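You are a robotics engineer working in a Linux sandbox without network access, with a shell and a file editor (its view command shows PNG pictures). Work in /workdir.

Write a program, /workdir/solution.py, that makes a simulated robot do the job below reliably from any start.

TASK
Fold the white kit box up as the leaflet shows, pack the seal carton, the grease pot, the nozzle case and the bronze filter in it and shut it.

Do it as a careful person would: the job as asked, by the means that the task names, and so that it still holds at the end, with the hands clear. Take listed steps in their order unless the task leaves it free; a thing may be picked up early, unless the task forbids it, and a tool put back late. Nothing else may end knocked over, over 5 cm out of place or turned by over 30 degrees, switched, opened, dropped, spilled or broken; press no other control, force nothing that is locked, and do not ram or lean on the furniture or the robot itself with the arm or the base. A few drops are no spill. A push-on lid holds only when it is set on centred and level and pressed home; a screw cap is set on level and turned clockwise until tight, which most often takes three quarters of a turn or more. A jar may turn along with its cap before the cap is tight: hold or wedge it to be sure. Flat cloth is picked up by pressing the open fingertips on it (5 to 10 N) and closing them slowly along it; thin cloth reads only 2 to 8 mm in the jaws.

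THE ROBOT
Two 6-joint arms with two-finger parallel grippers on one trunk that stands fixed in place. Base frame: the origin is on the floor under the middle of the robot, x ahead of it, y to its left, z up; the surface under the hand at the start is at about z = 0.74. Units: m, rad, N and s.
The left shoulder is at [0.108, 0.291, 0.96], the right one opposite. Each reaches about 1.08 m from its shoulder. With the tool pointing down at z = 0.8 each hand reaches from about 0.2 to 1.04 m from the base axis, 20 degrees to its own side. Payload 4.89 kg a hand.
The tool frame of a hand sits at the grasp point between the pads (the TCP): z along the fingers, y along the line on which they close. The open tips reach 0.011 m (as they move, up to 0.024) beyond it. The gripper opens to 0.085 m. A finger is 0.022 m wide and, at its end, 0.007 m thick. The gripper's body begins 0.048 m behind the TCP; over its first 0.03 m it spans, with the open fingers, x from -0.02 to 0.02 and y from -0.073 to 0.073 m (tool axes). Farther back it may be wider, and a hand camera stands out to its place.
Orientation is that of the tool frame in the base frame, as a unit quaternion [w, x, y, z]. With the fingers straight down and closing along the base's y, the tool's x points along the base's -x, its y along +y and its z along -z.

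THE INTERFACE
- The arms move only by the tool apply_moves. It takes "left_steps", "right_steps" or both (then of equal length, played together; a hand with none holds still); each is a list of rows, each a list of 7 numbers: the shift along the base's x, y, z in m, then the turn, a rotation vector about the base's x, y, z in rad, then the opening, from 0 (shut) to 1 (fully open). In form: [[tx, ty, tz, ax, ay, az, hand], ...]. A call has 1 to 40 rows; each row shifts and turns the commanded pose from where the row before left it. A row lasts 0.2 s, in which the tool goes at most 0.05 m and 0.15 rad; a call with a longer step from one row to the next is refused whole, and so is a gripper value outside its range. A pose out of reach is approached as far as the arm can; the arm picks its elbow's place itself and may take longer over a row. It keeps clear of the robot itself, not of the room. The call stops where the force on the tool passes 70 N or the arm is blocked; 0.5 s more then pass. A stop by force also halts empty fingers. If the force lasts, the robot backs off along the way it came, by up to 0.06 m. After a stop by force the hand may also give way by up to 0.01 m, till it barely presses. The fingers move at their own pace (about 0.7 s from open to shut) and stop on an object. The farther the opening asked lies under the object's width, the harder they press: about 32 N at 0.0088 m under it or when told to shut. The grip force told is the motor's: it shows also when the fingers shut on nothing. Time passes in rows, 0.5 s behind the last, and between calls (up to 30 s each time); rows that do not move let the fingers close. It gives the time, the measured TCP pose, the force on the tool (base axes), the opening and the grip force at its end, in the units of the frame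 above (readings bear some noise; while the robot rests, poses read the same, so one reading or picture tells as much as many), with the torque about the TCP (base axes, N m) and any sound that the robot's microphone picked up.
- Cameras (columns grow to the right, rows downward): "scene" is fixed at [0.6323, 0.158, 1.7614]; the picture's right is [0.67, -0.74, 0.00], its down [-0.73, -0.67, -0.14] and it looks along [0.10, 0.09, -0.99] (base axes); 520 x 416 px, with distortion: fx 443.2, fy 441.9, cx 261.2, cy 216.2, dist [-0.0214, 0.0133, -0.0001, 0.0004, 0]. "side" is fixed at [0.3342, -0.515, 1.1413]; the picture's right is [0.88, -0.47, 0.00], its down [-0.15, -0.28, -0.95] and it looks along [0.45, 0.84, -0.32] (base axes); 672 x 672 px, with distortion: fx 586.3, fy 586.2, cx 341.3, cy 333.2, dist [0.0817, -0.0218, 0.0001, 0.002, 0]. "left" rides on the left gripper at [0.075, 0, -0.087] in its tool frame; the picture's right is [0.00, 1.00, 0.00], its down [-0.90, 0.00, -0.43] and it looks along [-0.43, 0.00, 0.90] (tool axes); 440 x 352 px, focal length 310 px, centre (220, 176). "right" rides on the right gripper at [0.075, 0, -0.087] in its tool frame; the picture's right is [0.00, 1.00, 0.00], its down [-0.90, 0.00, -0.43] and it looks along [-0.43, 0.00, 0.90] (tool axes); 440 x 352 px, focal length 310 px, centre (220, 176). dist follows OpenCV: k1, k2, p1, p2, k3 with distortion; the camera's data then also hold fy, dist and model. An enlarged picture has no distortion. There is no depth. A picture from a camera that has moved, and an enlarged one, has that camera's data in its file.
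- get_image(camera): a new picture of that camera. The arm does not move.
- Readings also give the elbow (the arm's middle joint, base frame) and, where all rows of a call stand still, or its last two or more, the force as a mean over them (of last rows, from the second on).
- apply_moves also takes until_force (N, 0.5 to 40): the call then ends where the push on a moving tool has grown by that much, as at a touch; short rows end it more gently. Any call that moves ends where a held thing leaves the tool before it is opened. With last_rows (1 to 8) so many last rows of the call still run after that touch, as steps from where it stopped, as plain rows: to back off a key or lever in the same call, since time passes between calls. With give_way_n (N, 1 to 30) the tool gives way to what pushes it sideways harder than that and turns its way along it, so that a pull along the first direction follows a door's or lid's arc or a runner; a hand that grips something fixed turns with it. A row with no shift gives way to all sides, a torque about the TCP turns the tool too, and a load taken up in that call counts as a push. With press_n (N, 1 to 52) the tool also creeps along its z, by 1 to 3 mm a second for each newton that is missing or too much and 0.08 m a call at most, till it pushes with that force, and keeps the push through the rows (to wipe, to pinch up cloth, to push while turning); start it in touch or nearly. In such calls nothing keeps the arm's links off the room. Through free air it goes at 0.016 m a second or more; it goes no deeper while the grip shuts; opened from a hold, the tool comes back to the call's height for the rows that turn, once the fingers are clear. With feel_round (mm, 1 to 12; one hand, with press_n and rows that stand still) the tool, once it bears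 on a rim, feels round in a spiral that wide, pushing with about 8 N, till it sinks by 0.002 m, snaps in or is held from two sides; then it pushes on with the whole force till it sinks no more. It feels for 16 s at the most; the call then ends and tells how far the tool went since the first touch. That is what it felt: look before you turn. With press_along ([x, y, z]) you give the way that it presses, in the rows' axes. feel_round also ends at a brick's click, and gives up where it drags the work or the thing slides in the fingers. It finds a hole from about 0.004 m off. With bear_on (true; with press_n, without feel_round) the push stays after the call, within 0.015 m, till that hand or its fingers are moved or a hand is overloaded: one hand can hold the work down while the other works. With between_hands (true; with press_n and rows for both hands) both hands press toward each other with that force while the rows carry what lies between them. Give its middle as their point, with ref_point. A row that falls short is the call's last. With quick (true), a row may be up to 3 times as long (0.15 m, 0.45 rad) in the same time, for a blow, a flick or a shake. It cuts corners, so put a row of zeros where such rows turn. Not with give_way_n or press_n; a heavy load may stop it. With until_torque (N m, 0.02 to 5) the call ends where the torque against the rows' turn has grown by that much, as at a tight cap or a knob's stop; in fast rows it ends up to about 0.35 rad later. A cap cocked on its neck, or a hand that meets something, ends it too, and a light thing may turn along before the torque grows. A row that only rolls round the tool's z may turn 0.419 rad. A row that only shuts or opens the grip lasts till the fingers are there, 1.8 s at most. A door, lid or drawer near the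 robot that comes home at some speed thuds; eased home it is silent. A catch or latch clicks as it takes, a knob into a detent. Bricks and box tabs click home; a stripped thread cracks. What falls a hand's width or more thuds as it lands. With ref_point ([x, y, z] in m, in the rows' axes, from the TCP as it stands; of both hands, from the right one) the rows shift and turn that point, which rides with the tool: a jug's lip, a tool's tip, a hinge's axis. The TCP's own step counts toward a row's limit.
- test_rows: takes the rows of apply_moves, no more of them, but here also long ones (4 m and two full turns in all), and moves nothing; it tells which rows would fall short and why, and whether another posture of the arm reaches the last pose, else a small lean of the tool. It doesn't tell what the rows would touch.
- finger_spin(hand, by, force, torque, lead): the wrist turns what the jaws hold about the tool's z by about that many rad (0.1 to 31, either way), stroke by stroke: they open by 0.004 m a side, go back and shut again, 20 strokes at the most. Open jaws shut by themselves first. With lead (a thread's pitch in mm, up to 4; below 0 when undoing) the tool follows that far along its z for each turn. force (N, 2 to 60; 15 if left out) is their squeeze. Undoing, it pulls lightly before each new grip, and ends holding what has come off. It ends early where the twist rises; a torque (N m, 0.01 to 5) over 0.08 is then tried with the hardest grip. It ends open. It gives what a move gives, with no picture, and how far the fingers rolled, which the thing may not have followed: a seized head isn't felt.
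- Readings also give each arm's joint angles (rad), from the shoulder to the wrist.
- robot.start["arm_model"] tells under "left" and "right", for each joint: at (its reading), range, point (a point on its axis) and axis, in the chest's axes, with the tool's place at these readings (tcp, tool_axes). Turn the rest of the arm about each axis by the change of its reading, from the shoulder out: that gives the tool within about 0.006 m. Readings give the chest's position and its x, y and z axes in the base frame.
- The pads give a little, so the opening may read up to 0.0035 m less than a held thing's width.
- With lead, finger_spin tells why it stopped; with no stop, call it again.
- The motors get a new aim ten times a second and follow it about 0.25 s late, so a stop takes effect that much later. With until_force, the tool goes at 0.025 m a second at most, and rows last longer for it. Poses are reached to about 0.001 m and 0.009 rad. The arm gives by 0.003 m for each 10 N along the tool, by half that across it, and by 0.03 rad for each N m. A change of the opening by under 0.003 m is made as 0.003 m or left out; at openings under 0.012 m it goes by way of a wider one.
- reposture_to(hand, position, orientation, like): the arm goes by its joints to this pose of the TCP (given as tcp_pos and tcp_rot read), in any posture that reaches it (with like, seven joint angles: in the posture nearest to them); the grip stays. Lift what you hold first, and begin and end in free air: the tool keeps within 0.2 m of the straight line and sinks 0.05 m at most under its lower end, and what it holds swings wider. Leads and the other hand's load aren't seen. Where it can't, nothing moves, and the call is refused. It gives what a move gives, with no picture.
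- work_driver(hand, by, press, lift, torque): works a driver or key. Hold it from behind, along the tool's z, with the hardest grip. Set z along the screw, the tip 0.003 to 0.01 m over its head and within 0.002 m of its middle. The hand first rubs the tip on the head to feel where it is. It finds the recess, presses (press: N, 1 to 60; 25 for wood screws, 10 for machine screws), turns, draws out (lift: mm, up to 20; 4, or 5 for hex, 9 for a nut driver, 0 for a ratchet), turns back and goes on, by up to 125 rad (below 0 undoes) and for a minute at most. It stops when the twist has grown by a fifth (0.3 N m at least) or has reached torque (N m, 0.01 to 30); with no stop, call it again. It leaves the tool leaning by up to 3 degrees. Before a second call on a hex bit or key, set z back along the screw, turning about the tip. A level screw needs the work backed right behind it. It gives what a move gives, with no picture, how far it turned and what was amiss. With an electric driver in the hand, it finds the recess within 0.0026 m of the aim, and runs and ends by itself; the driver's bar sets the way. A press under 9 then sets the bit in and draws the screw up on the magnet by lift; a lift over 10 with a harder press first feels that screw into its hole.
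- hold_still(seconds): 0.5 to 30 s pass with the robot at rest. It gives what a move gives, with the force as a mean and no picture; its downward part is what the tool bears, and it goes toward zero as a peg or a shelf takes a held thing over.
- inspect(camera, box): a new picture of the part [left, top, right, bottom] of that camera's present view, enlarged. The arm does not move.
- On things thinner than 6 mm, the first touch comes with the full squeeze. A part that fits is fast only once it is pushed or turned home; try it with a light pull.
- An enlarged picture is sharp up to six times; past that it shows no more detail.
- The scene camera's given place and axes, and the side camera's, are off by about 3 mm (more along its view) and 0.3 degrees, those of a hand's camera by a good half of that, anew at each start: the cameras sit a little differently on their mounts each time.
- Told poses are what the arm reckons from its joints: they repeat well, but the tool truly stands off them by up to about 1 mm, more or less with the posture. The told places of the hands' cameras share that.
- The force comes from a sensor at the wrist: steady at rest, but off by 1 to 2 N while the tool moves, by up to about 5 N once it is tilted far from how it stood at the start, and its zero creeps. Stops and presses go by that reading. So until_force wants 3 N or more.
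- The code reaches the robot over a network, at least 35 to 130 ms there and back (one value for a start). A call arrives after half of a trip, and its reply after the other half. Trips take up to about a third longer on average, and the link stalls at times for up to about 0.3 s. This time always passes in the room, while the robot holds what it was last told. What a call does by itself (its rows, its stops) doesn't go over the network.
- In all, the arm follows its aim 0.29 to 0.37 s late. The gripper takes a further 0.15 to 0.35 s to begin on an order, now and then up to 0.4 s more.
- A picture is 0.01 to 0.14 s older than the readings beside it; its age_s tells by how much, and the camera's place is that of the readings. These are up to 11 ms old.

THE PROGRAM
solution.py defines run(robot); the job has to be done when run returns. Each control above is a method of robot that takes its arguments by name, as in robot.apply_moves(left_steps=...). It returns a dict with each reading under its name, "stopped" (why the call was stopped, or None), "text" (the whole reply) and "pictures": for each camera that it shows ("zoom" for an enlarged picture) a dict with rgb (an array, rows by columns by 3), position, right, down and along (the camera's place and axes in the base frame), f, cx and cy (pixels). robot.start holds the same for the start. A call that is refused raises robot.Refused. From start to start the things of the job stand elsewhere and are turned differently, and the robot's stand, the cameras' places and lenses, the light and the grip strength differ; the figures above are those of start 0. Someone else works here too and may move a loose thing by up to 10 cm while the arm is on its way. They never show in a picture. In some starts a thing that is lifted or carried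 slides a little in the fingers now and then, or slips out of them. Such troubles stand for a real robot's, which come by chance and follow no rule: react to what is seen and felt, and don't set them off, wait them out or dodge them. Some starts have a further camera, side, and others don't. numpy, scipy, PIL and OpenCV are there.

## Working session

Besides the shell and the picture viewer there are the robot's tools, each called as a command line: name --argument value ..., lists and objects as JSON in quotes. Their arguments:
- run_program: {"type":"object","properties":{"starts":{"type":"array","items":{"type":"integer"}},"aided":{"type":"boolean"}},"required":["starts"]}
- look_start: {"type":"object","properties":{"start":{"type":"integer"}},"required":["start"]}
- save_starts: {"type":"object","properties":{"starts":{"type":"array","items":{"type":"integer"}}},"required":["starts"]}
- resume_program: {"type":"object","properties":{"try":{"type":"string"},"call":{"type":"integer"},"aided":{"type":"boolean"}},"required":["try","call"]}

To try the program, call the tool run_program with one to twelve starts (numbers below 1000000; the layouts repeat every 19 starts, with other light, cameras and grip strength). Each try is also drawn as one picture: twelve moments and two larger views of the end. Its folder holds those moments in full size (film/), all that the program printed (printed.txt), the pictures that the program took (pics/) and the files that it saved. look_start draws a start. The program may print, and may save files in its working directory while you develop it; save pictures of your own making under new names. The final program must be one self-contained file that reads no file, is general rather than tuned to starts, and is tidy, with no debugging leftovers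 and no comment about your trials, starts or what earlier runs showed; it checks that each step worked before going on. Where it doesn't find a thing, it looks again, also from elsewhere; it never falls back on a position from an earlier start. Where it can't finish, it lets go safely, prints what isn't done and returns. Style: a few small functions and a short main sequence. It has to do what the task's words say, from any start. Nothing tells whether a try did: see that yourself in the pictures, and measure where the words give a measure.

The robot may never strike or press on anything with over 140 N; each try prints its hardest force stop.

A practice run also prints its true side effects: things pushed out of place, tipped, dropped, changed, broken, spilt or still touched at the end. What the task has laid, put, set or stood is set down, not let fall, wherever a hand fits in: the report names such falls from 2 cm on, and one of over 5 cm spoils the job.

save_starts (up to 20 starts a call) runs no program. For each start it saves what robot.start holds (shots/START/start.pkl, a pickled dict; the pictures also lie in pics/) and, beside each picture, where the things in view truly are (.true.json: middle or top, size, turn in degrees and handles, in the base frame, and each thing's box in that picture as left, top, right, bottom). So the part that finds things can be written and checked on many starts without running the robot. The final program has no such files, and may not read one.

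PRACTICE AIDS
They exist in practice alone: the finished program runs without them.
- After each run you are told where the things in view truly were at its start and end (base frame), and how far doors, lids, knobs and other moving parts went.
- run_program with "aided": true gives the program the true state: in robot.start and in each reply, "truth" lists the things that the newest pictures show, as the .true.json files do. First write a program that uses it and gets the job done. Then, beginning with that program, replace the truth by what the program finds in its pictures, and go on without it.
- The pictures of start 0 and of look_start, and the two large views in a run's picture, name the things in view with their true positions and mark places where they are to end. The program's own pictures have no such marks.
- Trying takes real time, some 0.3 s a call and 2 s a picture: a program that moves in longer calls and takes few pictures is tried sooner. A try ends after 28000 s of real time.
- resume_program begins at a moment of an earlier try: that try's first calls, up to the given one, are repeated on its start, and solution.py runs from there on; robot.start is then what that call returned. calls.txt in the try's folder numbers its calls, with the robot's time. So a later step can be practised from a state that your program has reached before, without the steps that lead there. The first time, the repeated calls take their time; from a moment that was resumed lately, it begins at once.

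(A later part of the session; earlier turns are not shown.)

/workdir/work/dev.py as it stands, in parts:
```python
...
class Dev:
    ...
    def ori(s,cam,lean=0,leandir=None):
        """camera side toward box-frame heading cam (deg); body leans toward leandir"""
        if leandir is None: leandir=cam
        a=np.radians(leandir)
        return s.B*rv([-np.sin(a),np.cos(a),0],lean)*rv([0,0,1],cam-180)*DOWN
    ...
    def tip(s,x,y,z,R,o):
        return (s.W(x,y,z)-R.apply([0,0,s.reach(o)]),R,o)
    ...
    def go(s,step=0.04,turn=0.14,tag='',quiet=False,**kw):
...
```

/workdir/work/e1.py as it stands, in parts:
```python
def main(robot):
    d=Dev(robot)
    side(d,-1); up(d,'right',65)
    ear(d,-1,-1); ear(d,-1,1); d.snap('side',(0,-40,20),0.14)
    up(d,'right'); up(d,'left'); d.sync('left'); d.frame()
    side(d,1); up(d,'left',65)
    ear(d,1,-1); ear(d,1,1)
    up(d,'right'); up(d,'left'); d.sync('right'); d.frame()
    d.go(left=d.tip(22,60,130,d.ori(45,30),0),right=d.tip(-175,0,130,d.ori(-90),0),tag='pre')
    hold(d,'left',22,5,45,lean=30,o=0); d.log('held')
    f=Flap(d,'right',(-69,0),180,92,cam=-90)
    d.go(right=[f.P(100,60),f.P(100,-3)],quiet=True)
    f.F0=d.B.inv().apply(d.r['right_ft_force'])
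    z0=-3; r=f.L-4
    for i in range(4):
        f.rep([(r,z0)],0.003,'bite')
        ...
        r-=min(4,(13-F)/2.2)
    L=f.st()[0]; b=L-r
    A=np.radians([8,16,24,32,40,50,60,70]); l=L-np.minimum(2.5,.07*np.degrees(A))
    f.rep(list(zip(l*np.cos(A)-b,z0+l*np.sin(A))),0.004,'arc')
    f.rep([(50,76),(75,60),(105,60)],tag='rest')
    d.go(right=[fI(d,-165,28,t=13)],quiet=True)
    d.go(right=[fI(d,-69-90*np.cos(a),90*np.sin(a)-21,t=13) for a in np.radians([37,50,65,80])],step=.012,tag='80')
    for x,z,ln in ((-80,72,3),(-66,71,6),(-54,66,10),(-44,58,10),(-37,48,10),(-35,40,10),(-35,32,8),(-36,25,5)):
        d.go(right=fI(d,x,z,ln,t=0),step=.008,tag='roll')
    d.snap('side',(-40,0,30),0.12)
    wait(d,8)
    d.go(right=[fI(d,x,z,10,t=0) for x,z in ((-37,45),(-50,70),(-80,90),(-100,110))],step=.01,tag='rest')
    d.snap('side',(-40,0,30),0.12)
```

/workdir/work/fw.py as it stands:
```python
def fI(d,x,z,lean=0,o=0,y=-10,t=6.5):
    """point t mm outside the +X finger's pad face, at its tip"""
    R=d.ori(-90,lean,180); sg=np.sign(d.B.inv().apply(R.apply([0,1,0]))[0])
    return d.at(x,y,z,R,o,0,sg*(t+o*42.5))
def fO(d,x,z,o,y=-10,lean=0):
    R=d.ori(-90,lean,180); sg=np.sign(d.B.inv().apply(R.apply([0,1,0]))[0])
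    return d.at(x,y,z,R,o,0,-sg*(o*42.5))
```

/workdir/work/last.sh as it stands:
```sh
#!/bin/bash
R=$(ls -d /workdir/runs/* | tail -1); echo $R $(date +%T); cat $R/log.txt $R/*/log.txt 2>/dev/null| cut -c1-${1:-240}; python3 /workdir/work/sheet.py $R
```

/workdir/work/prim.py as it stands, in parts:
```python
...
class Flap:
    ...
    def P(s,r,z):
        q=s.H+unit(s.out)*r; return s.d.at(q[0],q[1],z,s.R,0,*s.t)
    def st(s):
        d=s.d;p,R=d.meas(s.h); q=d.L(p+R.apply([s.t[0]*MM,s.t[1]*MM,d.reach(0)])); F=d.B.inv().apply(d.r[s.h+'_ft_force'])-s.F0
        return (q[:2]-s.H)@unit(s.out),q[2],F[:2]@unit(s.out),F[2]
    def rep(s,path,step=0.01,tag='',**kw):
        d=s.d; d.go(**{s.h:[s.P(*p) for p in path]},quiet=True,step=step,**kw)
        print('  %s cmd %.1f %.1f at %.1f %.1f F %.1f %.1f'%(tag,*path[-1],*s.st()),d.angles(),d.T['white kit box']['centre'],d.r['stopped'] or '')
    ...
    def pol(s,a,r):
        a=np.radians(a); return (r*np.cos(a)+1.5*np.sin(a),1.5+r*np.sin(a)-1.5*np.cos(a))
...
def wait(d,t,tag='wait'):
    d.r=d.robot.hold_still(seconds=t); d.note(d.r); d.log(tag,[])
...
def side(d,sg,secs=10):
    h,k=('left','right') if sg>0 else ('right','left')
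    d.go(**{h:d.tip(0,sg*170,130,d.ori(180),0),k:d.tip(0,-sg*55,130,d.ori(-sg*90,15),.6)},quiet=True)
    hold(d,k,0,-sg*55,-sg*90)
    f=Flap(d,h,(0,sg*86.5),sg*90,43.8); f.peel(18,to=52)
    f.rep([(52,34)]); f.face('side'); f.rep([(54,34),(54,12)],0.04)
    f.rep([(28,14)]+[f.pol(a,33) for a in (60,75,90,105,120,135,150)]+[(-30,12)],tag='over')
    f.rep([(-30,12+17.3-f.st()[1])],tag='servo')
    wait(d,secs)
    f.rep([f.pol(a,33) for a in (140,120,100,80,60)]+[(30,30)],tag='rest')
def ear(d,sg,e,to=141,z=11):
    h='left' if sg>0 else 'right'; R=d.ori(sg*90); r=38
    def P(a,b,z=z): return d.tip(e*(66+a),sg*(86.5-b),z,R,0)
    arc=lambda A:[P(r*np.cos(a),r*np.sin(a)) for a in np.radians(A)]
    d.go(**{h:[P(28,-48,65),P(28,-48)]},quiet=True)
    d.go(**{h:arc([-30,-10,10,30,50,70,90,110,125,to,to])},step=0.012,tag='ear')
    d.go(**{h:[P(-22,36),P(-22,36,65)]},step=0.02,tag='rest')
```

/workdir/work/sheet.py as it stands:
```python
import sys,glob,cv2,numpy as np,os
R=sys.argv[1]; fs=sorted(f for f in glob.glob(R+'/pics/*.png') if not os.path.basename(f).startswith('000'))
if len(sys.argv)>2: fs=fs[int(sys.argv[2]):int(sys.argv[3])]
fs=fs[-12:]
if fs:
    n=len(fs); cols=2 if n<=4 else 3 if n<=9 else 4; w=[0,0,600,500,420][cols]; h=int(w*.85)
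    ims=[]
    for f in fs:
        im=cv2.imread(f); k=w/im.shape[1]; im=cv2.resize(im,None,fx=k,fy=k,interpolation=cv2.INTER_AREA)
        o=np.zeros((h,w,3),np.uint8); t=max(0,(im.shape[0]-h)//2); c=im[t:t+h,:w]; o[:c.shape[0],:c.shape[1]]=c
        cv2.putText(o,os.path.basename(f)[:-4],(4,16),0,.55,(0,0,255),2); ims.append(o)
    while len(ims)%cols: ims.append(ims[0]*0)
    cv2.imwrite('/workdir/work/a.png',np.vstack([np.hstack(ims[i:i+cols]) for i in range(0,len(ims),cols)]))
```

```bash
cd /workdir; work/last.sh 190 | grep -v bite
```

```text
/workdir/runs/025_start6 07:35:56
  arc cmd 19.2 31.5 at 22.6 33.8 F 11.1 8.3 RS=54 [0.508, 0.195, 0.741] 
   cmd 52.0 34.0 at 50.9 33.7 F -0.1 -0.3 RS=24 [0.508, 0.195, 0.741] 
   cmd 54.0 12.0 at 52.9 11.8 F -0.1 -0.3 RS=24 [0.508, 0.195, 0.741] 
  over cmd -30.0 12.0 at -27.6 20.1 F 14.4 19.6 RS=146 RFE=-22 RBE=-22 [0.508, 0.196, 0.741] 
  servo cmd -30.0 9.2 at -29.6 17.1 F 8.5 17.1 RS=152 RFE=-47 RBE=-47 [0.508, 0.196, 0.741] 
  37.8 wait | box(1 1 1 y-89 t0) RS=159 RFE=-72 RBE=-72
  rest cmd 30.0 30.0 at 29.5 29.5 F 0.3 0.1 RS=94 RFE=-41 RBE=-41 [0.508, 0.195, 0.741] 
  48.4 ear | R (-36.1 -61.2 10.9) e(-0.4 -1.5 0.1) F(0.3 0.7 -0.5) g0.0 | box(2 0 1 y-89 t0) RFE=158 RS=88 RBE=-41
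  49.9 rest | R (-44.4 -49.2 64.4) e(0.4 -1.4 0.6) F(0.0 -0.4 -0.3) g0.0 | box(2 0 1 y-89 t0) RFE=81 RS=84 RBE=-41
  56.8 ear | R (37.3 -60.7 10.9) e(-0.8 -2.0 0.1) F(1.1 0.7 -0.4) g0.0 | box(2 0 1 y-89 t0) RBE=160 RS=89 RFE=81
  58.3 rest | R (43.9 -49.2 65.2) e(0.1 -1.4 -0.2) F(0.1 0.1 -0.7) g0.0 | box(2 0 1 y-89 t0) RBE=83 RS=85 RFE=81
       snap 23 side RBE=83 RS=85 RFE=81
  arc cmd 19.6 32.4 at 23.5 34.3 F 10.6 7.7 RS=85 LS=55 RBE=82 RFE=81 [0.51, 0.196, 0.741] 
   cmd 52.0 34.0 at 52.4 33.1 F 0.0 -0.8 RS=85 LS=24 RBE=82 RFE=81 [0.51, 0.196, 0.741] 
   cmd 54.0 12.0 at 54.1 12.3 F -0.7 -0.5 RS=85 LS=24 RBE=82 RFE=81 [0.51, 0.197, 0.741] 
  over cmd -30.0 12.0 at -26.0 19.9 F 15.1 20.4 RS=85 LS=147 RBE=82 RFE=81 LFE=-25 LBE=-24 [0.51, 0.196, 0.741] 
  servo cmd -30.0 9.4 at -28.5 15.7 F 6.8 15.3 LS=156 RS=85 RBE=82 RFE=81 LFE=-58 LBE=-58 [0.51, 0.196, 0.741] 
  98.1 wait | box(1 1 1 y-89 t0) LS=160 RS=85 RBE=82 RFE=81 LFE=-75 LBE=-75
  rest cmd 30.0 30.0 at 29.8 29.5 F -0.7 0.1 RS=85 LS=95 RBE=82 RFE=81 LFE=-42 LBE=-42 [0.51, 0.196, 0.741] 
 110.2 ear | L (-38.8 62.0 10.0) e(2.2 0.5 1.0) F(-9.6 -2.1 2.1) g0.0 | box(27 7 1 y-103 t0) LFE=94 RS=77 RFE=81 RBE=82 LS=94 LBE=-42
 111.8 rest | L (-43.1 50.4 64.5) e(-0.9 0.0 0.5) F(0.1 -0.3 0.2) g0.0 | box(27 7 1 y-103 t0) RS=77 RFE=81 RBE=82 LFE=51 LS=90 LBE=-42
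 120.3 ear | L (36.1 62.2 9.7) e(0.4 0.3 1.3) F(0.1 -0.4 0.7) g0.0 | box(-9 -35 1 y-100 t0) LS=93 LBE=-42 RBE=82 RS=77 RFE=81 LFE=51
 121.8 rest | L (43.4 50.5 63.3) e(0.6 -0.1 1.7) F(-0.6 -0.1 0.5) g0.0 | box(-9 -37 1 y-101 t0) LS=93 RS=77 RBE=82 LBE=-42 RFE=81 LFE=51
 126.5 pre | L (21.9 60.3 128.2) e(0.2 -0.4 1.9) F(0.4 -0.1 1.2) g0.0 | R (-175.5 -0.2 129.9) e(0.4 0.2 0.1) F(-0.2 -0.4 -0.3) g0.0 | box(0 0 1 y-101 t0) LS=93 LBE=-42 LFE=51 RFE=81 RBE=82 R
 131.1 held | L (21.6 5.1 7.1) e(0.0 0.0 0.0) F(2.7 9.5 30.4) g0.0 | R (-175.5 -0.2 130.1) e(0.5 0.2 -0.1) F(0.4 -0.3 -0.6) g0.0 | box(0 -1 1 y-101 t0) LS=93 RBE=82 LBE=-42 RS=77 LFE=51 RFE=
  arc cmd 24.6 78.3 at 25.5 78.6 F -0.0 -0.6 LS=82 RBE=82 WT=12 IW=-1 LFE=51 RFE=81 LBE=-42 RS=77 [0.501, 0.157, 0.741] 
  rest cmd 105.0 60.0 at 105.3 60.1 F -0.5 -0.9 LS=82 IW=-1 RBE=82 WT=12 LBE=-42 RS=77 LFE=51 RFE=81 [0.501, 0.157, 0.741] 
 148.5 80 | R (-98.3 -10.4 67.4) e(0.7 0.5 0.2) F(0.1 -0.1 -0.3) g0.0 | box(0 -2 1 y-101 t0) LS=82 RFE=81 RBE=82 WT=12 IW=-1 LFE=51 LBE=-42 RS=77
 149.8 roll | R (-79.9 -10.2 71.9) e(-0.1 0.3 0.1) F(0.0 -0.6 0.1) g0.0 | box(0 -2 1 y-101 t0) LS=82 RFE=81 RBE=82 WT=12 LFE=51 LBE=-42 IW=-1 RS=77
 150.9 roll | R (-66.3 -10.0 71.1) e(0.1 -0.0 -0.1) F(0.0 -0.7 -0.9) g0.0 | box(0 -2 1 y-101 t0) LS=82 RFE=81 RBE=82 WT=12 LFE=51 LBE=-42 RS=77 IW=-1
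 152.2 roll | R (-54.9 -9.8 66.5) e(0.8 -0.3 -0.5) F(-0.3 -0.7 -1.1) g0.0 | box(0 -2 1 y-101 t0) LS=82 RFE=81 RBE=82 LFE=51 WT=12 LBE=-42 RS=77 IW=-1
 153.3 roll | R (-44.2 -10.0 58.0) e(0.2 -0.1 0.0) F(0.2 -0.2 -0.9) g0.0 | box(0 -2 1 y-101 t0) LS=82 RFE=81 RBE=82 LFE=51 WT=12 LBE=-42 RS=77 IW=-1
 154.5 roll | R (-37.2 -10.0 47.9) e(0.2 -0.0 0.1) F(0.5 -0.4 -1.0) g0.0 | box(0 -2 1 y-101 t0) RFE=81 LS=82 RBE=82 LFE=51 WT=12 RS=77 LBE=-42 IW=-1
 155.6 roll | R (-35.3 -10.0 40.5) e(0.2 0.0 -0.5) F(-0.0 -0.4 -0.6) g0.0 | box(0 -2 1 y-101 t0) RFE=81 LS=82 RBE=82 LFE=51 WT=12 RS=77 LBE=-42 IW=-1
 156.5 roll | R (-35.4 -10.6 32.2) e(0.4 0.6 -0.2) F(0.3 -0.6 -0.5) g0.0 | box(0 -2 1 y-101 t0) RFE=81 LS=82 RBE=82 LFE=51 WT=12 RS=77 LBE=-42 IW=-1
 157.5 roll | R (-36.2 -10.0 25.3) e(0.2 0.1 -0.3) F(0.0 -0.2 -0.3) g0.0 | box(0 -2 1 y-101 t0) RFE=81 LS=82 WT=12 RBE=82 LFE=51 RS=77 LBE=-42 IW=-1
       snap 69 side RFE=81 LS=82 WT=12 RBE=82 LFE=51 RS=77 LBE=-42 IW=-1
 166.2 wait | box(0 -2 1 y-101 t0) RFE=81 LS=82 WT=12 RBE=82 LFE=51 RS=77 LBE=-42 IW=-1
 169.3 rest | R (-100.6 -10.4 110.1) e(0.5 0.4 -0.1) F(0.8 -0.3 -1.3) g0.0 | box(0 -2 1 y-101 t0) LS=82 RBE=82 LBE=-42 RS=77 LFE=51 RFE=81 IW=-1 WT=12
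       snap 71 side LS=82 RBE=82 LBE=-42 RS=77 RFE=81 LFE=51 IW=-1 WT=12
```

View /workdir/runs/025_start6/film.png

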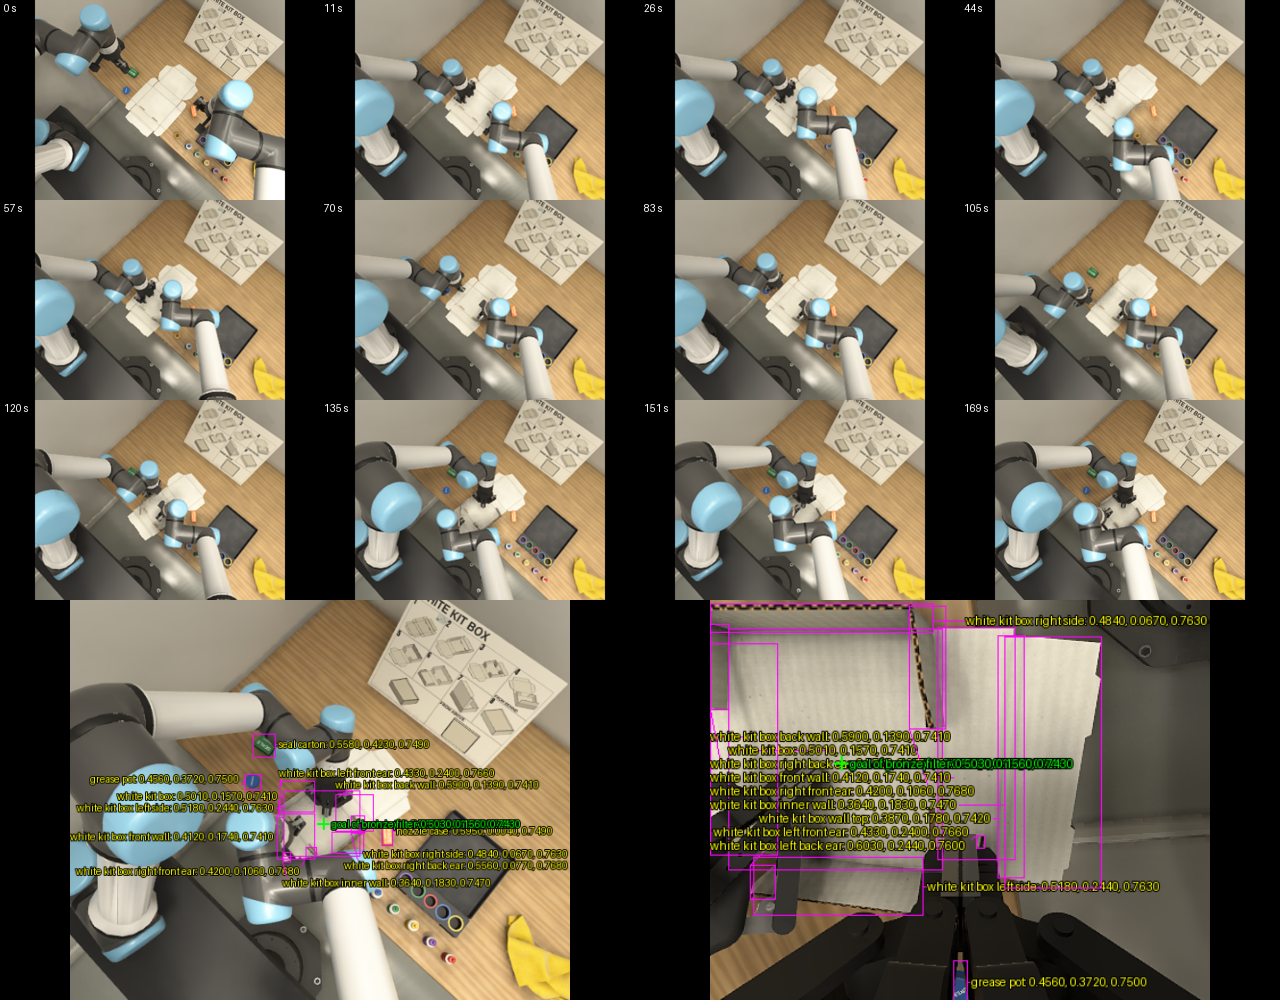

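```bash
cd /workdir; sed -n '12,24p;38,46p' runs/025_start6/calls.txt | tr '\n' ';'
```

```text
12 23.1 s apply_moves;13 26.3 s apply_moves;14 27.2 s apply_moves;15 37.8 s hold_still;16 41.0 s apply_moves;17 41.9 s apply_moves;18 43.6 s apply_moves;19 48.4 s apply_moves;20 49.9 s apply_moves;21 52.0 s apply_moves;22 56.8 s apply_moves;23 58.3 s apply_moves;24 58.4 s inspect;38 83.4 s apply_moves;39 86.6 s apply_moves;40 87.5 s apply_moves;41 98.1 s hold_still;42 101.2 s apply_moves;43 103.1 s apply_moves;44 104.8 s apply_moves;45 110.2 s apply_moves;46 111.8 s apply_moves;
```

```bash
cd /workdir; python3 - <<'E'
s=open('work/prim.py').read()
s=s.replace("(60,75,90,105,120,135,150)]+[(-30,12)],tag='over')\n    f.rep([(-30,12+17.3-f.st()[1])],tag='servo')","(60,75,90,105,120,135,145,154)],tag='over')")
s=s.replace("    wait(d,secs)\n    f.rep([f.pol(a,33) for a in (140","    wait(d,secs); f.rep([f.pol(154,33)],tag='end')\n    f.rep([f.pol(a,33) for a in (140")
s=s.replace("arc([-30,-10,10,30,50,70,90,110,125,to,to])},step=0.012,tag='ear')","arc([-30,-10,10,30,50])},step=0.012,tag='ear'); d.go(**{h:arc([70,90])},step=0.012,tag='ear'); d.go(**{h:arc([110,125,to,to])},step=0.012,tag='ear')")
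s=s.replace("to=141","to=142")
open('work/prim.py','w').write(s)
E
cat work/dev.py work/prim.py work/fw.py work/e1.py > solution.py
```

```text
(no output)
```

run_program --starts '[6]' --aided true

```text
start 6: the program ran to its end; ended at 174 s after 82 calls; force stops 0; side effects: kit box is still touched; picture: runs/026_start6/film.png
truly, at the start (base frame, m): white kit box middle [0.507, 0.195, 0.741], turned -90.0 degrees; seal carton middle [0.558, 0.423, 0.749], turned 97.0 degrees; white kit box inside top [0.509, 0.195, 0.743], turned -90.0 degrees; grease pot middle [0.456, 0.372, 0.75], turned 35.0 degrees; nozzle case middle [0.618, 0.023, 0.749], turned -130.0 degrees; bronze filter middle [0.458, 0.002, 0.751], turned -62.0 degrees; blue flush bottle middle [0.453, -0.074, 0.782], turned 22.0 degrees; green primer bottle middle [0.453, -0.132, 0.777], turned 22.0 degrees; white kit box left side middle [0.506, 0.303, 0.741], turned to 0.0 degrees (shut 90.0, open 0.0); white kit box left front ear middle [0.414, 0.302, 0.741], turned to -0.0 degrees (shut 90.0, open 0.0); white kit box right back ear middle [0.598, 0.088, 0.741], turned to 0.0 degrees (shut 90.0, open 0.0); white kit box right side middle [0.508, 0.087, 0.741], turned to 0.0 degrees (shut 90.0, open 0.0); yellow oil bottle middle [0.453, -0.19, 0.779], turned 22.0 degrees; white kit box left back ear middle [0.597, 0.304, 0.741], turned to 0.0 degrees (shut 90.0, open 0.0); black caddy middle [0.635, -0.19, 0.753], turned 0.0 degrees; white kit box right lid wing middle [0.687, 0.099, 0.741], turned to 0.0 degrees (shut 90.0, open 0.0)
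truly, at the end (base frame, m): white kit box middle [0.512, 0.196, 0.741], turned -89.0 degrees; seal carton middle [0.558, 0.423, 0.749], turned 97.0 degrees; white kit box inside top [0.513, 0.196, 0.743], turned -89.0 degrees; grease pot middle [0.456, 0.372, 0.75], turned 35.0 degrees; nozzle case middle [0.618, 0.023, 0.749], turned -130.0 degrees; bronze filter middle [0.458, 0.002, 0.751], turned -62.0 degrees; white kit box left back ear middle [0.58, 0.264, 0.768], turned to 81.1 degrees (shut 90.0, open 0.0); white kit box back wall middle [0.602, 0.197, 0.741], turned to 0.3 degrees (shut 90.0, open 0.0); white kit box inner wall middle [0.422, 0.195, 0.805], turned to 1.4 degrees (shut 90.0, open 0.0); white kit box left side middle [0.511, 0.287, 0.763], turned to 77.3 degrees (shut 90.0, open 0.0); white kit box right back ear middle [0.581, 0.129, 0.767], turned to 83.1 degrees (shut 90.0, open 0.0); white kit box wall top middle [0.419, 0.195, 0.781], turned to 38.2 degrees (shut 90.0, open 0.0); white kit box right side middle [0.513, 0.105, 0.763], turned to 78.2 degrees (shut 90.0, open 0.0); white kit box front wall middle [0.431, 0.195, 0.76], turned to 56.8 degrees (shut 90.0, open 0.0); white kit box left front ear middle [0.441, 0.26, 0.768], turned to 80.8 degrees (shut 90.0, open 0.0); white kit box right front ear middle [0.442, 0.13, 0.768], turned to 80.9 degrees (shut 90.0, open 0.0)
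truly, parts that move: white kit box left side turns from 90 (shut) to 0 (open) degrees: 0 at the start, 0 to 150.3 on the way, 77.3 at the end; white kit box left front ear turns from 90 (shut) to 0 (open) degrees: -0 at the start, -44 to 157.3 on the way, 80.8 at the end; white kit box right back ear turns from 90 (shut) to 0 (open) degrees: 0 at the start, -27.9 to 161.6 on the way, 83.1 at the end; white kit box right side turns from 90 (shut) to 0 (open) degrees: 0 at the start, 0 to 146.5 on the way, 78.2 at the end; white kit box left back ear turns from 90 (shut) to 0 (open) degrees: 0 at the start, -44 to 157.8 on the way, 81.1 at the end; white kit box right lid wing turns from 90 (shut) to 0 (open) degrees: 0 at the start, 0 to 0 on the way, -0 at the end; white kit box back wall turns from 90 (shut) to 0 (open) degrees: -0 at the start, -0 to 0.3 on the way, 0.3 at the end; white kit box front wall turns from 90 (shut) to 0 (open) degrees: -0 at the start, -0 to 98.7 on the way, 56.8 at the end
```

```bash
cd /workdir; work/last.sh 160 | grep -v 'bite\|^   cmd'
```

```text
/workdir/runs/026_start6 07:38:33
  arc cmd 19.3 31.3 at 21.9 34.4 F 11.1 8.0 RS=54 [0.508, 0.195, 0.741] 
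  over cmd -29.0 17.3 at -27.4 22.1 F 10.6 10.7 RS=143 RFE=-15 RBE=-15 [0.509, 0.196, 0.741] 
  36.8 wait | box(2 1 1 y-89 t0) RS=146 RFE=-28 RBE=-28
  end cmd -29.0 17.3 at -28.3 20.7 F 7.5 7.3 RS=146 RFE=-28 RBE=-28 [0.509, 0.196, 0.741] 
  rest cmd 30.0 30.0 at 28.7 30.0 F -0.3 -0.2 RS=87 RFE=-13 RBE=-13 [0.509, 0.196, 0.741] 
  46.5 ear | R (-90.2 -56.7 11.1) e(-0.2 -0.7 -0.1) F(-1.0 -0.3 0.5) g0.0 | box(2 0 1 y-89 t0) RFE=70 RS=91 RBE=-13
  48.0 ear | R (-65.6 -47.6 10.7) e(-0.4 -0.9 0.3) F(-0.8 -0.2 0.6) g0.0 | box(2 0 1 y-89 t0) RFE=110 RS=91 RBE=-13
  49.8 ear | R (-36.2 -61.8 10.9) e(0.1 -1.2 0.1) F(-0.4 0.9 0.0) g0.0 | box(2 0 1 y-89 t0) RFE=157 RS=85 RBE=-13
  51.3 rest | R (-44.0 -49.6 65.1) e(0.0 -0.8 -0.1) F(-0.6 0.0 -0.7) g0.0 | box(2 0 1 y-89 t0) RFE=81 RS=79 RBE=-13
  56.4 ear | R (90.8 -56.0 11.4) e(-0.4 -1.4 -0.4) F(0.8 -0.4 0.2) g0.0 | box(2 0 1 y-89 t0) RBE=77 RS=92
  57.9 ear | R (66.7 -46.9 11.1) e(-0.7 -1.6 -0.1) F(1.0 -0.2 -0.2) g0.0 | box(2 0 1 y-89 t0) RBE=118 RS=91
  59.6 ear | R (36.5 -61.8 11.4) e(-0.4 -1.2 -0.4) F(0.3 1.2 0.2) g0.0 | box(2 0 1 y-89 t0) RBE=162 RS=83 RFE=81
  61.3 rest | R (44.5 -49.0 65.2) e(-0.5 -1.4 -0.2) F(-0.3 0.3 -0.8) g0.0 | box(2 0 1 y-89 t0) RBE=83 RS=80 RFE=81
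       snap 27 side RBE=83 RS=80 RFE=81
  arc cmd 20.1 32.5 at 23.3 34.6 F 10.6 7.5 RS=80 LS=56 RBE=83 RFE=81 [0.51, 0.196, 0.741] 
  over cmd -29.0 17.3 at -25.8 21.7 F 14.4 13.0 LS=144 RS=80 RBE=83 RFE=81 LFE=-18 LBE=-18 [0.51, 0.196, 0.741] 
 100.1 wait | box(1 1 1 y-89 t0) LS=150 RS=80 RBE=83 RFE=81 LFE=-44 LBE=-44
  end cmd -29.0 17.3 at -27.8 18.9 F 8.6 5.5 LS=150 RS=80 RBE=83 RFE=81 LFE=-44 LBE=-44 [0.51, 0.196, 0.741] 
  rest cmd 30.0 30.0 at 29.6 29.9 F -0.4 -0.1 RS=80 LS=89 RBE=83 RFE=81 LFE=-22 LBE=-22 [0.51, 0.197, 0.741] 
 109.8 ear | L (-91.3 56.6 11.0) e(0.9 0.8 0.0) F(-1.0 -0.5 0.8) g0.0 | box(2 2 1 y-89 t0) LFE=71 RS=80 RBE=83 RFE=81 LS=92 LBE=-22
 111.3 ear | L (-66.6 47.8 10.8) e(0.7 0.7 0.2) F(-1.3 0.1 0.4) g0.0 | box(2 2 1 y-89 t0) LFE=110 RS=80 RBE=83 RFE=81 LS=92 LBE=-22
 113.0 ear | L (-36.6 63.1 11.0) e(0.5 -0.0 0.0) F(-1.0 -0.7 0.4) g0.0 | box(2 2 1 y-89 t0) LFE=157 RS=80 LS=86 RBE=83 RFE=81 LBE=-22
 115.5 rest | L (-43.5 49.6 64.0) e(-0.5 0.9 1.0) F(-0.3 -0.1 0.5) g0.0 | box(2 2 1 y-89 t0) RS=80 LFE=80 RBE=83 RFE=81 LS=81 LBE=-22
 120.5 ear | L (90.9 57.6 10.5) e(-0.4 -0.2 0.5) F(0.3 0.6 0.2) g0.0 | box(2 3 1 y-89 t0) LBE=76 RS=80 RBE=83 RFE=81 LS=92
 122.1 ear | L (66.8 48.2 10.4) e(-0.8 0.3 0.6) F(0.7 -0.7 0.9) g0.0 | box(2 3 1 y-89 t0) LBE=115 RS=80 RBE=83 RFE=81 LS=92
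 123.8 ear | L (36.4 62.1 10.6) e(-0.3 0.9 0.4) F(-0.2 -0.8 0.7) g0.0 | box(2 3 1 y-89 t0) LBE=158 RS=80 LS=86 RBE=83 RFE=81 LFE=80
 125.4 rest | L (43.9 50.0 64.0) e(0.1 0.5 1.0) F(0.1 -0.5 0.4) g0.0 | box(2 3 1 y-89 t0) RS=80 RBE=83 LBE=82 RFE=81 LS=80 LFE=80
 130.0 pre | L (22.5 60.2 129.2) e(-0.4 -0.2 0.8) F(0.3 -0.6 0.6) g0.0 | R (-175.1 0.3 130.3) e(0.0 -0.3 -0.3) F(-0.0 -0.1 -0.8) g0.0 | box(0 0 2 y-89 t0) LBE=8
 135.7 held | L (21.9 4.8 7.3) e(0.0 0.0 0.0) F(3.7 9.2 27.9) g0.0 | R (-175.5 0.1 130.2) e(0.4 -0.1 -0.2) F(0.1 -0.0 -0.9) g0.0 | box(0 0 1 y-89 t0) LBE=81 LS=
  arc cmd 24.5 79.0 at 25.2 79.0 F 1.8 0.7 IW=9 WT=23 LBE=81 LS=80 FW=57 RBE=83 LFE=81 RFE=81 RS=80 [0.512, 0.196, 0.741] 
  rest cmd 105.0 60.0 at 104.8 59.7 F -0.2 0.3 LBE=81 IW=1 LS=80 RBE=83 WT=10 RS=80 LFE=80 FW=24 RFE=81 [0.511, 0.196, 0.741] 
 153.1 80 | R (-98.0 -10.6 67.6) e(0.3 0.6 0.0) F(-1.8 -1.5 0.3) g0.0 | box(-0 -2 1 y-89 t0) IW=6 WT=18 LBE=81 FW=68 LS=80 RBE=83 RFE=84 LFE=84 RS=79
 154.4 roll | R (-80.6 -10.3 71.8) e(0.4 0.3 0.2) F(-1.3 -0.7 -0.9) g0.0 | box(-0 -2 1 y-89 t0) IW=5 WT=18 LBE=81 FW=80 LS=80 RBE=83 RFE=87 LFE=87 RS=79
 155.6 roll | R (-66.4 -10.0 70.8) e(0.3 0.0 0.2) F(-2.1 -1.0 -0.7) g0.0 | box(-0 -2 1 y-89 t0) IW=5 WT=18 LBE=81 FW=90 LS=80 RFE=92 RBE=83 LFE=92 RS=79
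 156.7 roll | R (-55.5 -10.0 66.4) e(1.3 -0.0 -0.5) F(-3.7 -1.1 1.1) g0.0 | box(-0 -2 1 y-89 t0) IW=9 WT=25 LBE=81 FW=94 LS=79 RFE=109 RBE=83 LFE=110 RS=79
 157.8 roll | R (-45.6 -10.1 58.8) e(1.4 0.0 -0.9) F(-4.5 -2.4 2.6) g0.0 | box(-0 -2 1 y-89 t0) IW=11 WT=42 FW=96 LBE=81 LS=77 RFE=132 RBE=83 LFE=128 RS=79
 159.0 roll | R (-38.9 -9.5 51.4) e(1.7 -0.4 -3.5) F(-6.2 -1.1 5.8) g0.0 | box(-0 -2 1 y-89 t0) IW=11 WT=58 FW=98 LBE=81 RFE=142 LS=75 RBE=83 LFE=131 RS=77
 160.1 roll | R (-38.3 -9.4 50.5) e(3.1 -0.5 -10.6) F(-13.3 -4.3 20.5) g0.0 | box(-0 -2 1 y-89 t0) IW=11 WT=59 FW=99 LBE=81 RFE=138 LS=76 RBE=83 LFE=133 RS=76
 161.1 roll | R (-38.1 -9.5 49.9) e(3.1 -0.4 -17.9) F(-17.0 -9.4 37.9) g0.0 | box(-0 -2 1 y-89 t0) IW=11 WT=60 FW=99 LBE=81 RFE=137 LS=76 RBE=83 LFE=134 RS=75
 162.0 roll | R (-37.8 -9.6 49.4) e(1.9 -0.3 -24.4) F(-16.2 -12.7 50.1) g0.0 | box(-0 -2 1 y-89 t0) IW=11 WT=61 FW=99 LBE=81 RFE=138 LS=76 RBE=83 LFE=136 RS=76
       snap 77 side IW=11 WT=61 FW=99 LBE=81 RFE=138 LS=77 RBE=83 LFE=136 RS=76
 170.7 wait | box(1 -2 1 y-89 t0) IW=8 WT=69 FW=98 LBE=81 RFE=144 LS=79 RBE=83 LFE=144 RS=79
 173.8 rest | R (-99.9 -10.1 109.0) e(-0.2 0.1 0.9) F(-0.3 0.3 -1.0) g0.0 | box(1 -2 1 y-89 t0) LBE=81 IW=1 LS=77 RBE=83 WT=38 RS=78 FW=57 LFE=81 RFE=81
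       snap 79 side LBE=81 IW=1 LS=77 RBE=83 WT=38 RS=78 FW=57 LFE=81 RFE=81
```

```bash
cd /workdir; python3 - <<'E'
s=open('work/prim.py').read()
i=s.index("    d.go(**{h:arc([-30")
s=s[:i]+'''    d.go(**{h:arc([-30,-10,10,30,50,70,90,110,125,to,to])},step=0.015,tag='ear')
    d.go(**{h:arc([120,95,70,40])+[P(32,26,65)]},step=0.03,tag='rest')
'''
s=s.replace("145,154)],tag='over')","145,155)],tag='over')").replace("f.rep([f.pol(154,33)],tag='end')","")
s=s.replace("to=142","to=144")
open('work/prim.py','w').write(s)
s=open('work/e1.py').read()
s=s.replace("d.go(right=fI(d,x,z,ln,t=0),step=.008,tag='roll')","d.go(right=fI(d,x,z,ln,t=0),step=.008,tag='roll')\n        assert d.r['right_ft_force'][2]<25")
open('work/e1.py','w').write(s)
E
cat work/dev.py work/prim.py work/fw.py work/e1.py > solution.py
```

```text
(no output)
```

run_program --starts '[6]' --aided true

```text
start 6: the program ran to its end; ended at 148 s after 67 calls; force stops 0; side effects: kit box is still touched; kit box inner is still touched; picture: runs/027_start6/film.png
truly, at the start (base frame, m): white kit box middle [0.507, 0.195, 0.741], turned -90.0 degrees; seal carton middle [0.558, 0.423, 0.749], turned 97.0 degrees; white kit box inside top [0.509, 0.195, 0.743], turned -90.0 degrees; grease pot middle [0.456, 0.372, 0.75], turned 35.0 degrees; nozzle case middle [0.618, 0.023, 0.749], turned -130.0 degrees; bronze filter middle [0.458, 0.002, 0.751], turned -62.0 degrees; blue flush bottle middle [0.453, -0.074, 0.782], turned 22.0 degrees; green primer bottle middle [0.453, -0.132, 0.777], turned 22.0 degrees; white kit box left side middle [0.506, 0.303, 0.741], turned to 0.0 degrees (shut 90.0, open 0.0); white kit box left front ear middle [0.414, 0.302,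 0.741], turned to -0.0 degrees (shut 90.0, open 0.0); white kit box right back ear middle [0.598, 0.088, 0.741], turned to 0.0 degrees (shut 90.0, open 0.0); white kit box right side middle [0.508, 0.087, 0.741], turned to 0.0 degrees (shut 90.0, open 0.0); yellow oil bottle middle [0.453, -0.19, 0.779], turned 22.0 degrees; white kit box left back ear middle [0.597, 0.304, 0.741], turned to 0.0 degrees (shut 90.0, open 0.0); black caddy middle [0.635, -0.19, 0.753], turned 0.0 degrees; white kit box right lid wing middle [0.687, 0.099, 0.741], turned to 0.0 degrees (shut 90.0, open 0.0)
truly, at the end (base frame, m): white kit box middle [0.511, 0.196, 0.741], turned -90.0 degrees; seal carton middle [0.558, 0.423, 0.749], turned 97.0 degrees; white kit box inside top [0.513, 0.196, 0.743], turned -90.0 degrees; grease pot middle [0.456, 0.372, 0.75], turned 35.0 degrees; nozzle case middle [0.618, 0.023, 0.749], turned -130.0 degrees; bronze filter middle [0.458, 0.002, 0.751], turned -62.0 degrees; white kit box inner wall middle [0.472, 0.195, 0.788], turned to 22.6 degrees (shut 90.0, open 0.0); white kit box wall top middle [0.447, 0.195, 0.786], turned to 62.7 degrees (shut 90.0, open 0.0); white kit box front wall middle [0.443, 0.195, 0.763], turned to 93.0 degrees (shut 90.0, open 0.0); white kit box left back ear middle [0.58, 0.261, 0.766], turned to 82.5 degrees (shut 90.0, open 0.0); white kit box back wall middle [0.602, 0.196, 0.741], turned to 0.2 degrees (shut 90.0, open 0.0); white kit box right front ear middle [0.457, 0.131, 0.766], turned to 115.6 degrees (shut 90.0, open 0.0); white kit box left side middle [0.511, 0.285, 0.763], turned to 82.9 degrees (shut 90.0, open 0.0); white kit box right back ear middle [0.58, 0.131, 0.765], turned to 83.7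 degrees (shut 90.0, open 0.0); white kit box left front ear middle [0.457, 0.261, 0.766], turned to 117.3 degrees (shut 90.0, open 0.0); white kit box right side middle [0.511, 0.106, 0.763], turned to 83.1 degrees (shut 90.0, open 0.0)
truly, parts that move: white kit box left side turns from 90 (shut) to 0 (open) degrees: 0 at the start, 0 to 151.5 on the way, 82.9 at the end; white kit box left front ear turns from 90 (shut) to 0 (open) degrees: -0 at the start, -48.6 to 159.2 on the way, 117.3 at the end; white kit box right back ear turns from 90 (shut) to 0 (open) degrees: 0 at the start, -29.2 to 162.7 on the way, 83.7 at the end; white kit box right side turns from 90 (shut) to 0 (open) degrees: 0 at the start, 0 to 146.9 on the way, 83.1 at the end; white kit box left back ear turns from 90 (shut) to 0 (open) degrees: 0 at the start, -48.5 to 160.5 on the way, 82.5 at the end; white kit box right lid wing turns from 90 (shut) to 0 (open) degrees: 0 at the start, 0 to 0 on the way, -0 at the end; white kit box back wall turns from 90 (shut) to 0 (open) degrees: -0 at the start, -0 to 0.2 on the way, 0.2 at the end; white kit box front wall turns from 90 (shut) to 0 (open) degrees: -0 at the start, -0 to 93.3 on the way, 93 at the end
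```

```bash
cd /workdir; work/last.sh 160 | grep -v 'bite\|^   cmd\|arc\|over\|pre\|held'
```

```text
/workdir/runs/027_start6 07:40:40
  36.8 wait | box(1 1 1 y-89 t0) RS=147 RFE=-29 RBE=-29
  rest cmd 30.0 30.0 at 28.7 30.1 F -0.4 -0.1 RS=87 RFE=-14 RBE=-14 [0.509, 0.196, 0.741] 
  45.6 ear | R (-35.6 -63.1 11.7) e(0.3 -1.1 -0.7) F(0.0 0.9 -0.5) g0.0 | box(2 0 1 y-89 t0) RFE=160 RS=83 RBE=-14
  47.5 rest | R (-97.5 -59.7 64.6) e(-0.5 -0.8 0.4) F(-0.1 0.2 -0.4) g0.0 | box(2 0 1 y-89 t0) RFE=82 RS=83 RBE=-14
  53.0 ear | R (35.1 -62.9 11.6) e(0.2 -1.2 -0.6) F(0.1 1.1 -0.2) g0.0 | box(2 0 1 y-89 t0) RBE=163 RS=83 RFE=82
  54.9 rest | R (98.2 -59.4 65.5) e(-0.2 -1.1 -0.5) F(0.0 0.3 -0.3) g0.0 | box(2 0 1 y-89 t0) RBE=84 RS=83
       snap 22 side RBE=84 RS=83
  92.6 wait | box(1 1 1 y-90 t0) LS=152 RS=83 RBE=84 RFE=82 LFE=-49 LBE=-48
  rest cmd 30.0 30.0 at 29.2 29.9 F -0.7 0.0 RS=83 LS=90 RBE=84 RFE=82 LFE=-25 LBE=-25 [0.51, 0.196, 0.741] 
 102.3 ear | L (-34.6 63.2 10.0) e(-0.7 1.0 1.0) F(-1.0 -0.8 0.9) g0.0 | box(1 2 1 y-89 t0) LFE=159 RS=83 LS=87 RBE=84 RFE=82 LBE=-25
 104.3 rest | L (-97.6 59.6 64.2) e(-0.3 0.9 0.8) F(-0.2 -0.4 0.4) g0.0 | box(1 2 1 y-89 t0) RS=83 RBE=84 LFE=82 RFE=82 LS=86 LBE=-25
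 109.7 ear | L (35.5 63.5 10.5) e(-0.2 0.7 0.5) F(0.4 -0.6 0.5) g0.0 | box(2 2 1 y-89 t0) LBE=160 RS=83 LS=86 RBE=84 RFE=82 LFE=82
 111.7 rest | L (99.1 59.3 64.4) e(-1.0 1.1 0.6) F(-0.2 -0.2 -0.1) g0.0 | box(2 2 1 y-89 t0) RS=83 RBE=84 LBE=82 RFE=82 LS=86
  rest cmd 105.0 60.0 at 104.6 60.3 F -0.7 0.2 LBE=82 IW=1 LS=84 RBE=84 WT=8 RS=82 LFE=82 FW=25 RFE=82 [0.511, 0.196, 0.741] 
 139.8 80 | R (-98.4 -10.6 67.8) e(0.7 0.7 -0.2) F(-1.9 -0.2 -0.7) g0.0 | box(-0 -1 1 y-90 t0) IW=7 WT=17 LBE=82 FW=68 LS=83 RBE=84 RFE=85 LFE=86 RS=82
 141.2 roll | R (-80.1 -9.9 72.2) e(0.0 0.1 -0.2) F(-1.8 -0.4 -0.7) g0.0 | box(-0 -1 1 y-90 t0) IW=6 WT=15 LBE=82 FW=82 LS=83 RBE=84 RFE=88 LFE=88 RS=82
 142.3 roll | R (-66.0 -10.5 71.2) e(-0.0 0.6 -0.2) F(-2.5 -1.3 -0.7) g0.0 | box(-0 -1 1 y-90 t0) IW=6 WT=16 LBE=82 FW=91 LS=83 RBE=84 RFE=92 LFE=91 RS=82
 143.4 roll | R (-55.7 -10.4 67.1) e(1.6 0.5 -1.2) F(-5.3 -1.7 0.8) g0.0 | box(-0 -1 1 y-90 t0) IW=11 WT=25 LBE=82 FW=92 LS=83 RFE=107 RBE=84 LFE=111 RS=82
 144.6 roll | R (-44.7 -9.8 59.2) e(0.6 -0.1 -1.3) F(-4.2 -0.6 1.9) g0.0 | box(-0 -1 1 y-90 t0) IW=11 WT=48 FW=93 LBE=82 RFE=113 LS=82 RBE=84 LFE=120 RS=82
 145.7 roll | R (-37.6 -9.7 51.5) e(0.5 -0.1 -3.5) F(-5.6 -0.9 5.2) g0.0 | box(-0 -1 1 y-90 t0) IW=12 WT=66 FW=93 LBE=82 RFE=115 LS=82 RBE=84 LFE=118 RS=82
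 146.9 roll | R (-37.1 -9.8 50.1) e(2.0 -0.1 -10.1) F(-12.1 -6.5 19.3) g0.0 | box(-0 -1 1 y-90 t0) IW=15 WT=66 FW=93 LBE=82 RFE=116 LS=82 RBE=84 LFE=117 RS=82
 147.8 roll | R (-37.2 -9.7 48.4) e(2.3 -0.2 -16.4) F(-14.4 -8.8 33.4) g0.0 | box(-0 -1 1 y-90 t0) IW=22 WT=63 FW=93 LBE=82 RFE=116 LS=83 RBE=84 LFE=117 RS=83
Traceback (most recent call last):
  File "solution.py", line 95, in run
    try: main(robot)
         ~~~~^^^^^^^
  File "solution.py", line 196, in main
    assert d.r['right_ft_force'][2]<25
           ^^^^^^^^^^^^^^^^^^^^^^^^^^^
AssertionError
```

```bash
cd /workdir; python3 - <<'E'
s=open('work/prim.py').read()
s=s.replace("to=144","to=151").replace("145,155)],tag='over')","145,158)],tag='over')")
s=s.replace("arc=lambda A:[P(r*np.cos(a),r*np.sin(a)) for a in np.radians(A)]","arc=lambda A:[P(r*np.cos(a),r*np.sin(a),z+np.interp(a,[0,1.2,1.8,2.4],[0,3,3,1])) for a in np.radians(A)]")
s+='''def upright(d,sg):
    h='left' if sg>0 else 'right'; R=d.ori(sg*90)
    d.go(**{h:[d.tip(0,sg*118,65,R,0),d.tip(0,sg*118,25,R,0)]},quiet=True)
    d.go(**{h:[d.tip(0,sg*96.5,25,R,0)]*2},step=.008,tag='push')
    d.go(**{h:[d.tip(0,sg*118,25,R,0),d.tip(0,sg*118,65,R,0)]},tag='upright')
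'''
open('work/prim.py','w').write(s)
s=open('work/e1.py').read()
s=s.replace("ear(d,-1,1);","ear(d,-1,1); upright(d,-1);").replace("ear(d,1,1)\n","ear(d,1,1); upright(d,1)\n")
open('work/e1.py','w').write(s)
E
cat work/dev.py work/prim.py work/fw.py work/e1.py > solution.py
```

```text
(no output)
```

run_program --starts '[6]' --aided true

```text
start 6: the program ran to its end; ended at 160 s after 76 calls; force stops 1, the hardest at 70 N; side effects: kit box is still touched; kit box inner is still touched; picture: runs/028_start6/film.png
truly, at the start (base frame, m): white kit box middle [0.507, 0.195, 0.741], turned -90.0 degrees; seal carton middle [0.558, 0.423, 0.749], turned 97.0 degrees; white kit box inside top [0.509, 0.195, 0.743], turned -90.0 degrees; grease pot middle [0.456, 0.372, 0.75], turned 35.0 degrees; nozzle case middle [0.618, 0.023, 0.749], turned -130.0 degrees; bronze filter middle [0.458, 0.002, 0.751], turned -62.0 degrees; blue flush bottle middle [0.453, -0.074, 0.782], turned 22.0 degrees; green primer bottle middle [0.453, -0.132, 0.777], turned 22.0 degrees; white kit box left side middle [0.506, 0.303, 0.741], turned to 0.0 degrees (shut 90.0, open 0.0); white kit box left front ear middle [0.414, 0.302, 0.741], turned to -0.0 degrees (shut 90.0, open 0.0); white kit box right back ear middle [0.598, 0.088, 0.741], turned to 0.0 degrees (shut 90.0, open 0.0); white kit box right side middle [0.508, 0.087, 0.741], turned to 0.0 degrees (shut 90.0, open 0.0); yellow oil bottle middle [0.453, -0.19, 0.779], turned 22.0 degrees; white kit box left back ear middle [0.597, 0.304, 0.741], turned to 0.0 degrees (shut 90.0, open 0.0); black caddy middle [0.635, -0.19, 0.753], turned 0.0 degrees; white kit box right lid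 wing middle [0.687, 0.099, 0.741], turned to 0.0 degrees (shut 90.0, open 0.0)
truly, at the end (base frame, m): white kit box middle [0.512, 0.169, 0.741], turned -88.0 degrees; seal carton middle [0.558, 0.423, 0.749], turned 97.0 degrees; white kit box inside top [0.513, 0.169, 0.743], turned -88.0 degrees; grease pot middle [0.456, 0.372, 0.75], turned 35.0 degrees; nozzle case middle [0.618, 0.023, 0.749], turned -130.0 degrees; bronze filter middle [0.458, 0.002, 0.751], turned -62.0 degrees; white kit box inner wall middle [0.472, 0.168, 0.781], turned to 19.9 degrees (shut 90.0, open 0.0); white kit box wall top middle [0.448, 0.167, 0.785], turned to 79.4 degrees (shut 90.0, open 0.0); white kit box front wall middle [0.443, 0.167, 0.763], turned to 91.8 degrees (shut 90.0, open 0.0); white kit box back wall middle [0.602, 0.172, 0.741], turned to 0.3 degrees (shut 90.0, open 0.0); white kit box right front ear middle [0.459, 0.106, 0.763], turned to 113.1 degrees (shut 90.0, open 0.0); white kit box right back ear middle [0.581, 0.109, 0.762], turned to 87.0 degrees (shut 90.0, open 0.0); white kit box right side middle [0.514, 0.083, 0.763], turned to 90.7 degrees (shut 90.0, open 0.0); white kit box left side middle [0.509, 0.277, 0.742], turned to 1.4 degrees (shut 90.0, open 0.0); white kit box left back ear middle [0.599, 0.28, 0.742], turned to 0.1 degrees (shut 90.0, open 0.0); white kit box left front ear middle [0.416, 0.274, 0.742], turned to 0.0 degrees (shut 90.0, open 0.0)
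truly, parts that move: white kit box left side turns from 90 (shut) to 0 (open) degrees: 0 at the start, 0 to 16.9 on the way, 1.4 at the end; white kit box left front ear turns from 90 (shut) to 0 (open) degrees: -0 at the start, -0 to -0 on the way, 0 at the end; white kit box right back ear turns from 90 (shut) to 0 (open) degrees: 0 at the start, -50.6 to 169.4 on the way, 87 at the end; white kit box right side turns from 90 (shut) to 0 (open) degrees: 0 at the start, 0 to 152.1 on the way, 90.7 at the end; white kit box left back ear turns from 90 (shut) to 0 (open) degrees: 0 at the start, 0 to 0.1 on the way, 0.1 at the end; white kit box right lid wing turns from 90 (shut) to 0 (open) degrees: 0 at the start, 0 to 0 on the way, -0 at the end; white kit box back wall turns from 90 (shut) to 0 (open) degrees: -0 at the start, -0 to 0.8 on the way, 0.3 at the end; white kit box front wall turns from 90 (shut) to 0 (open) degrees: -0 at the start, -0 to 91.8 on the way, 91.8 at the end
```

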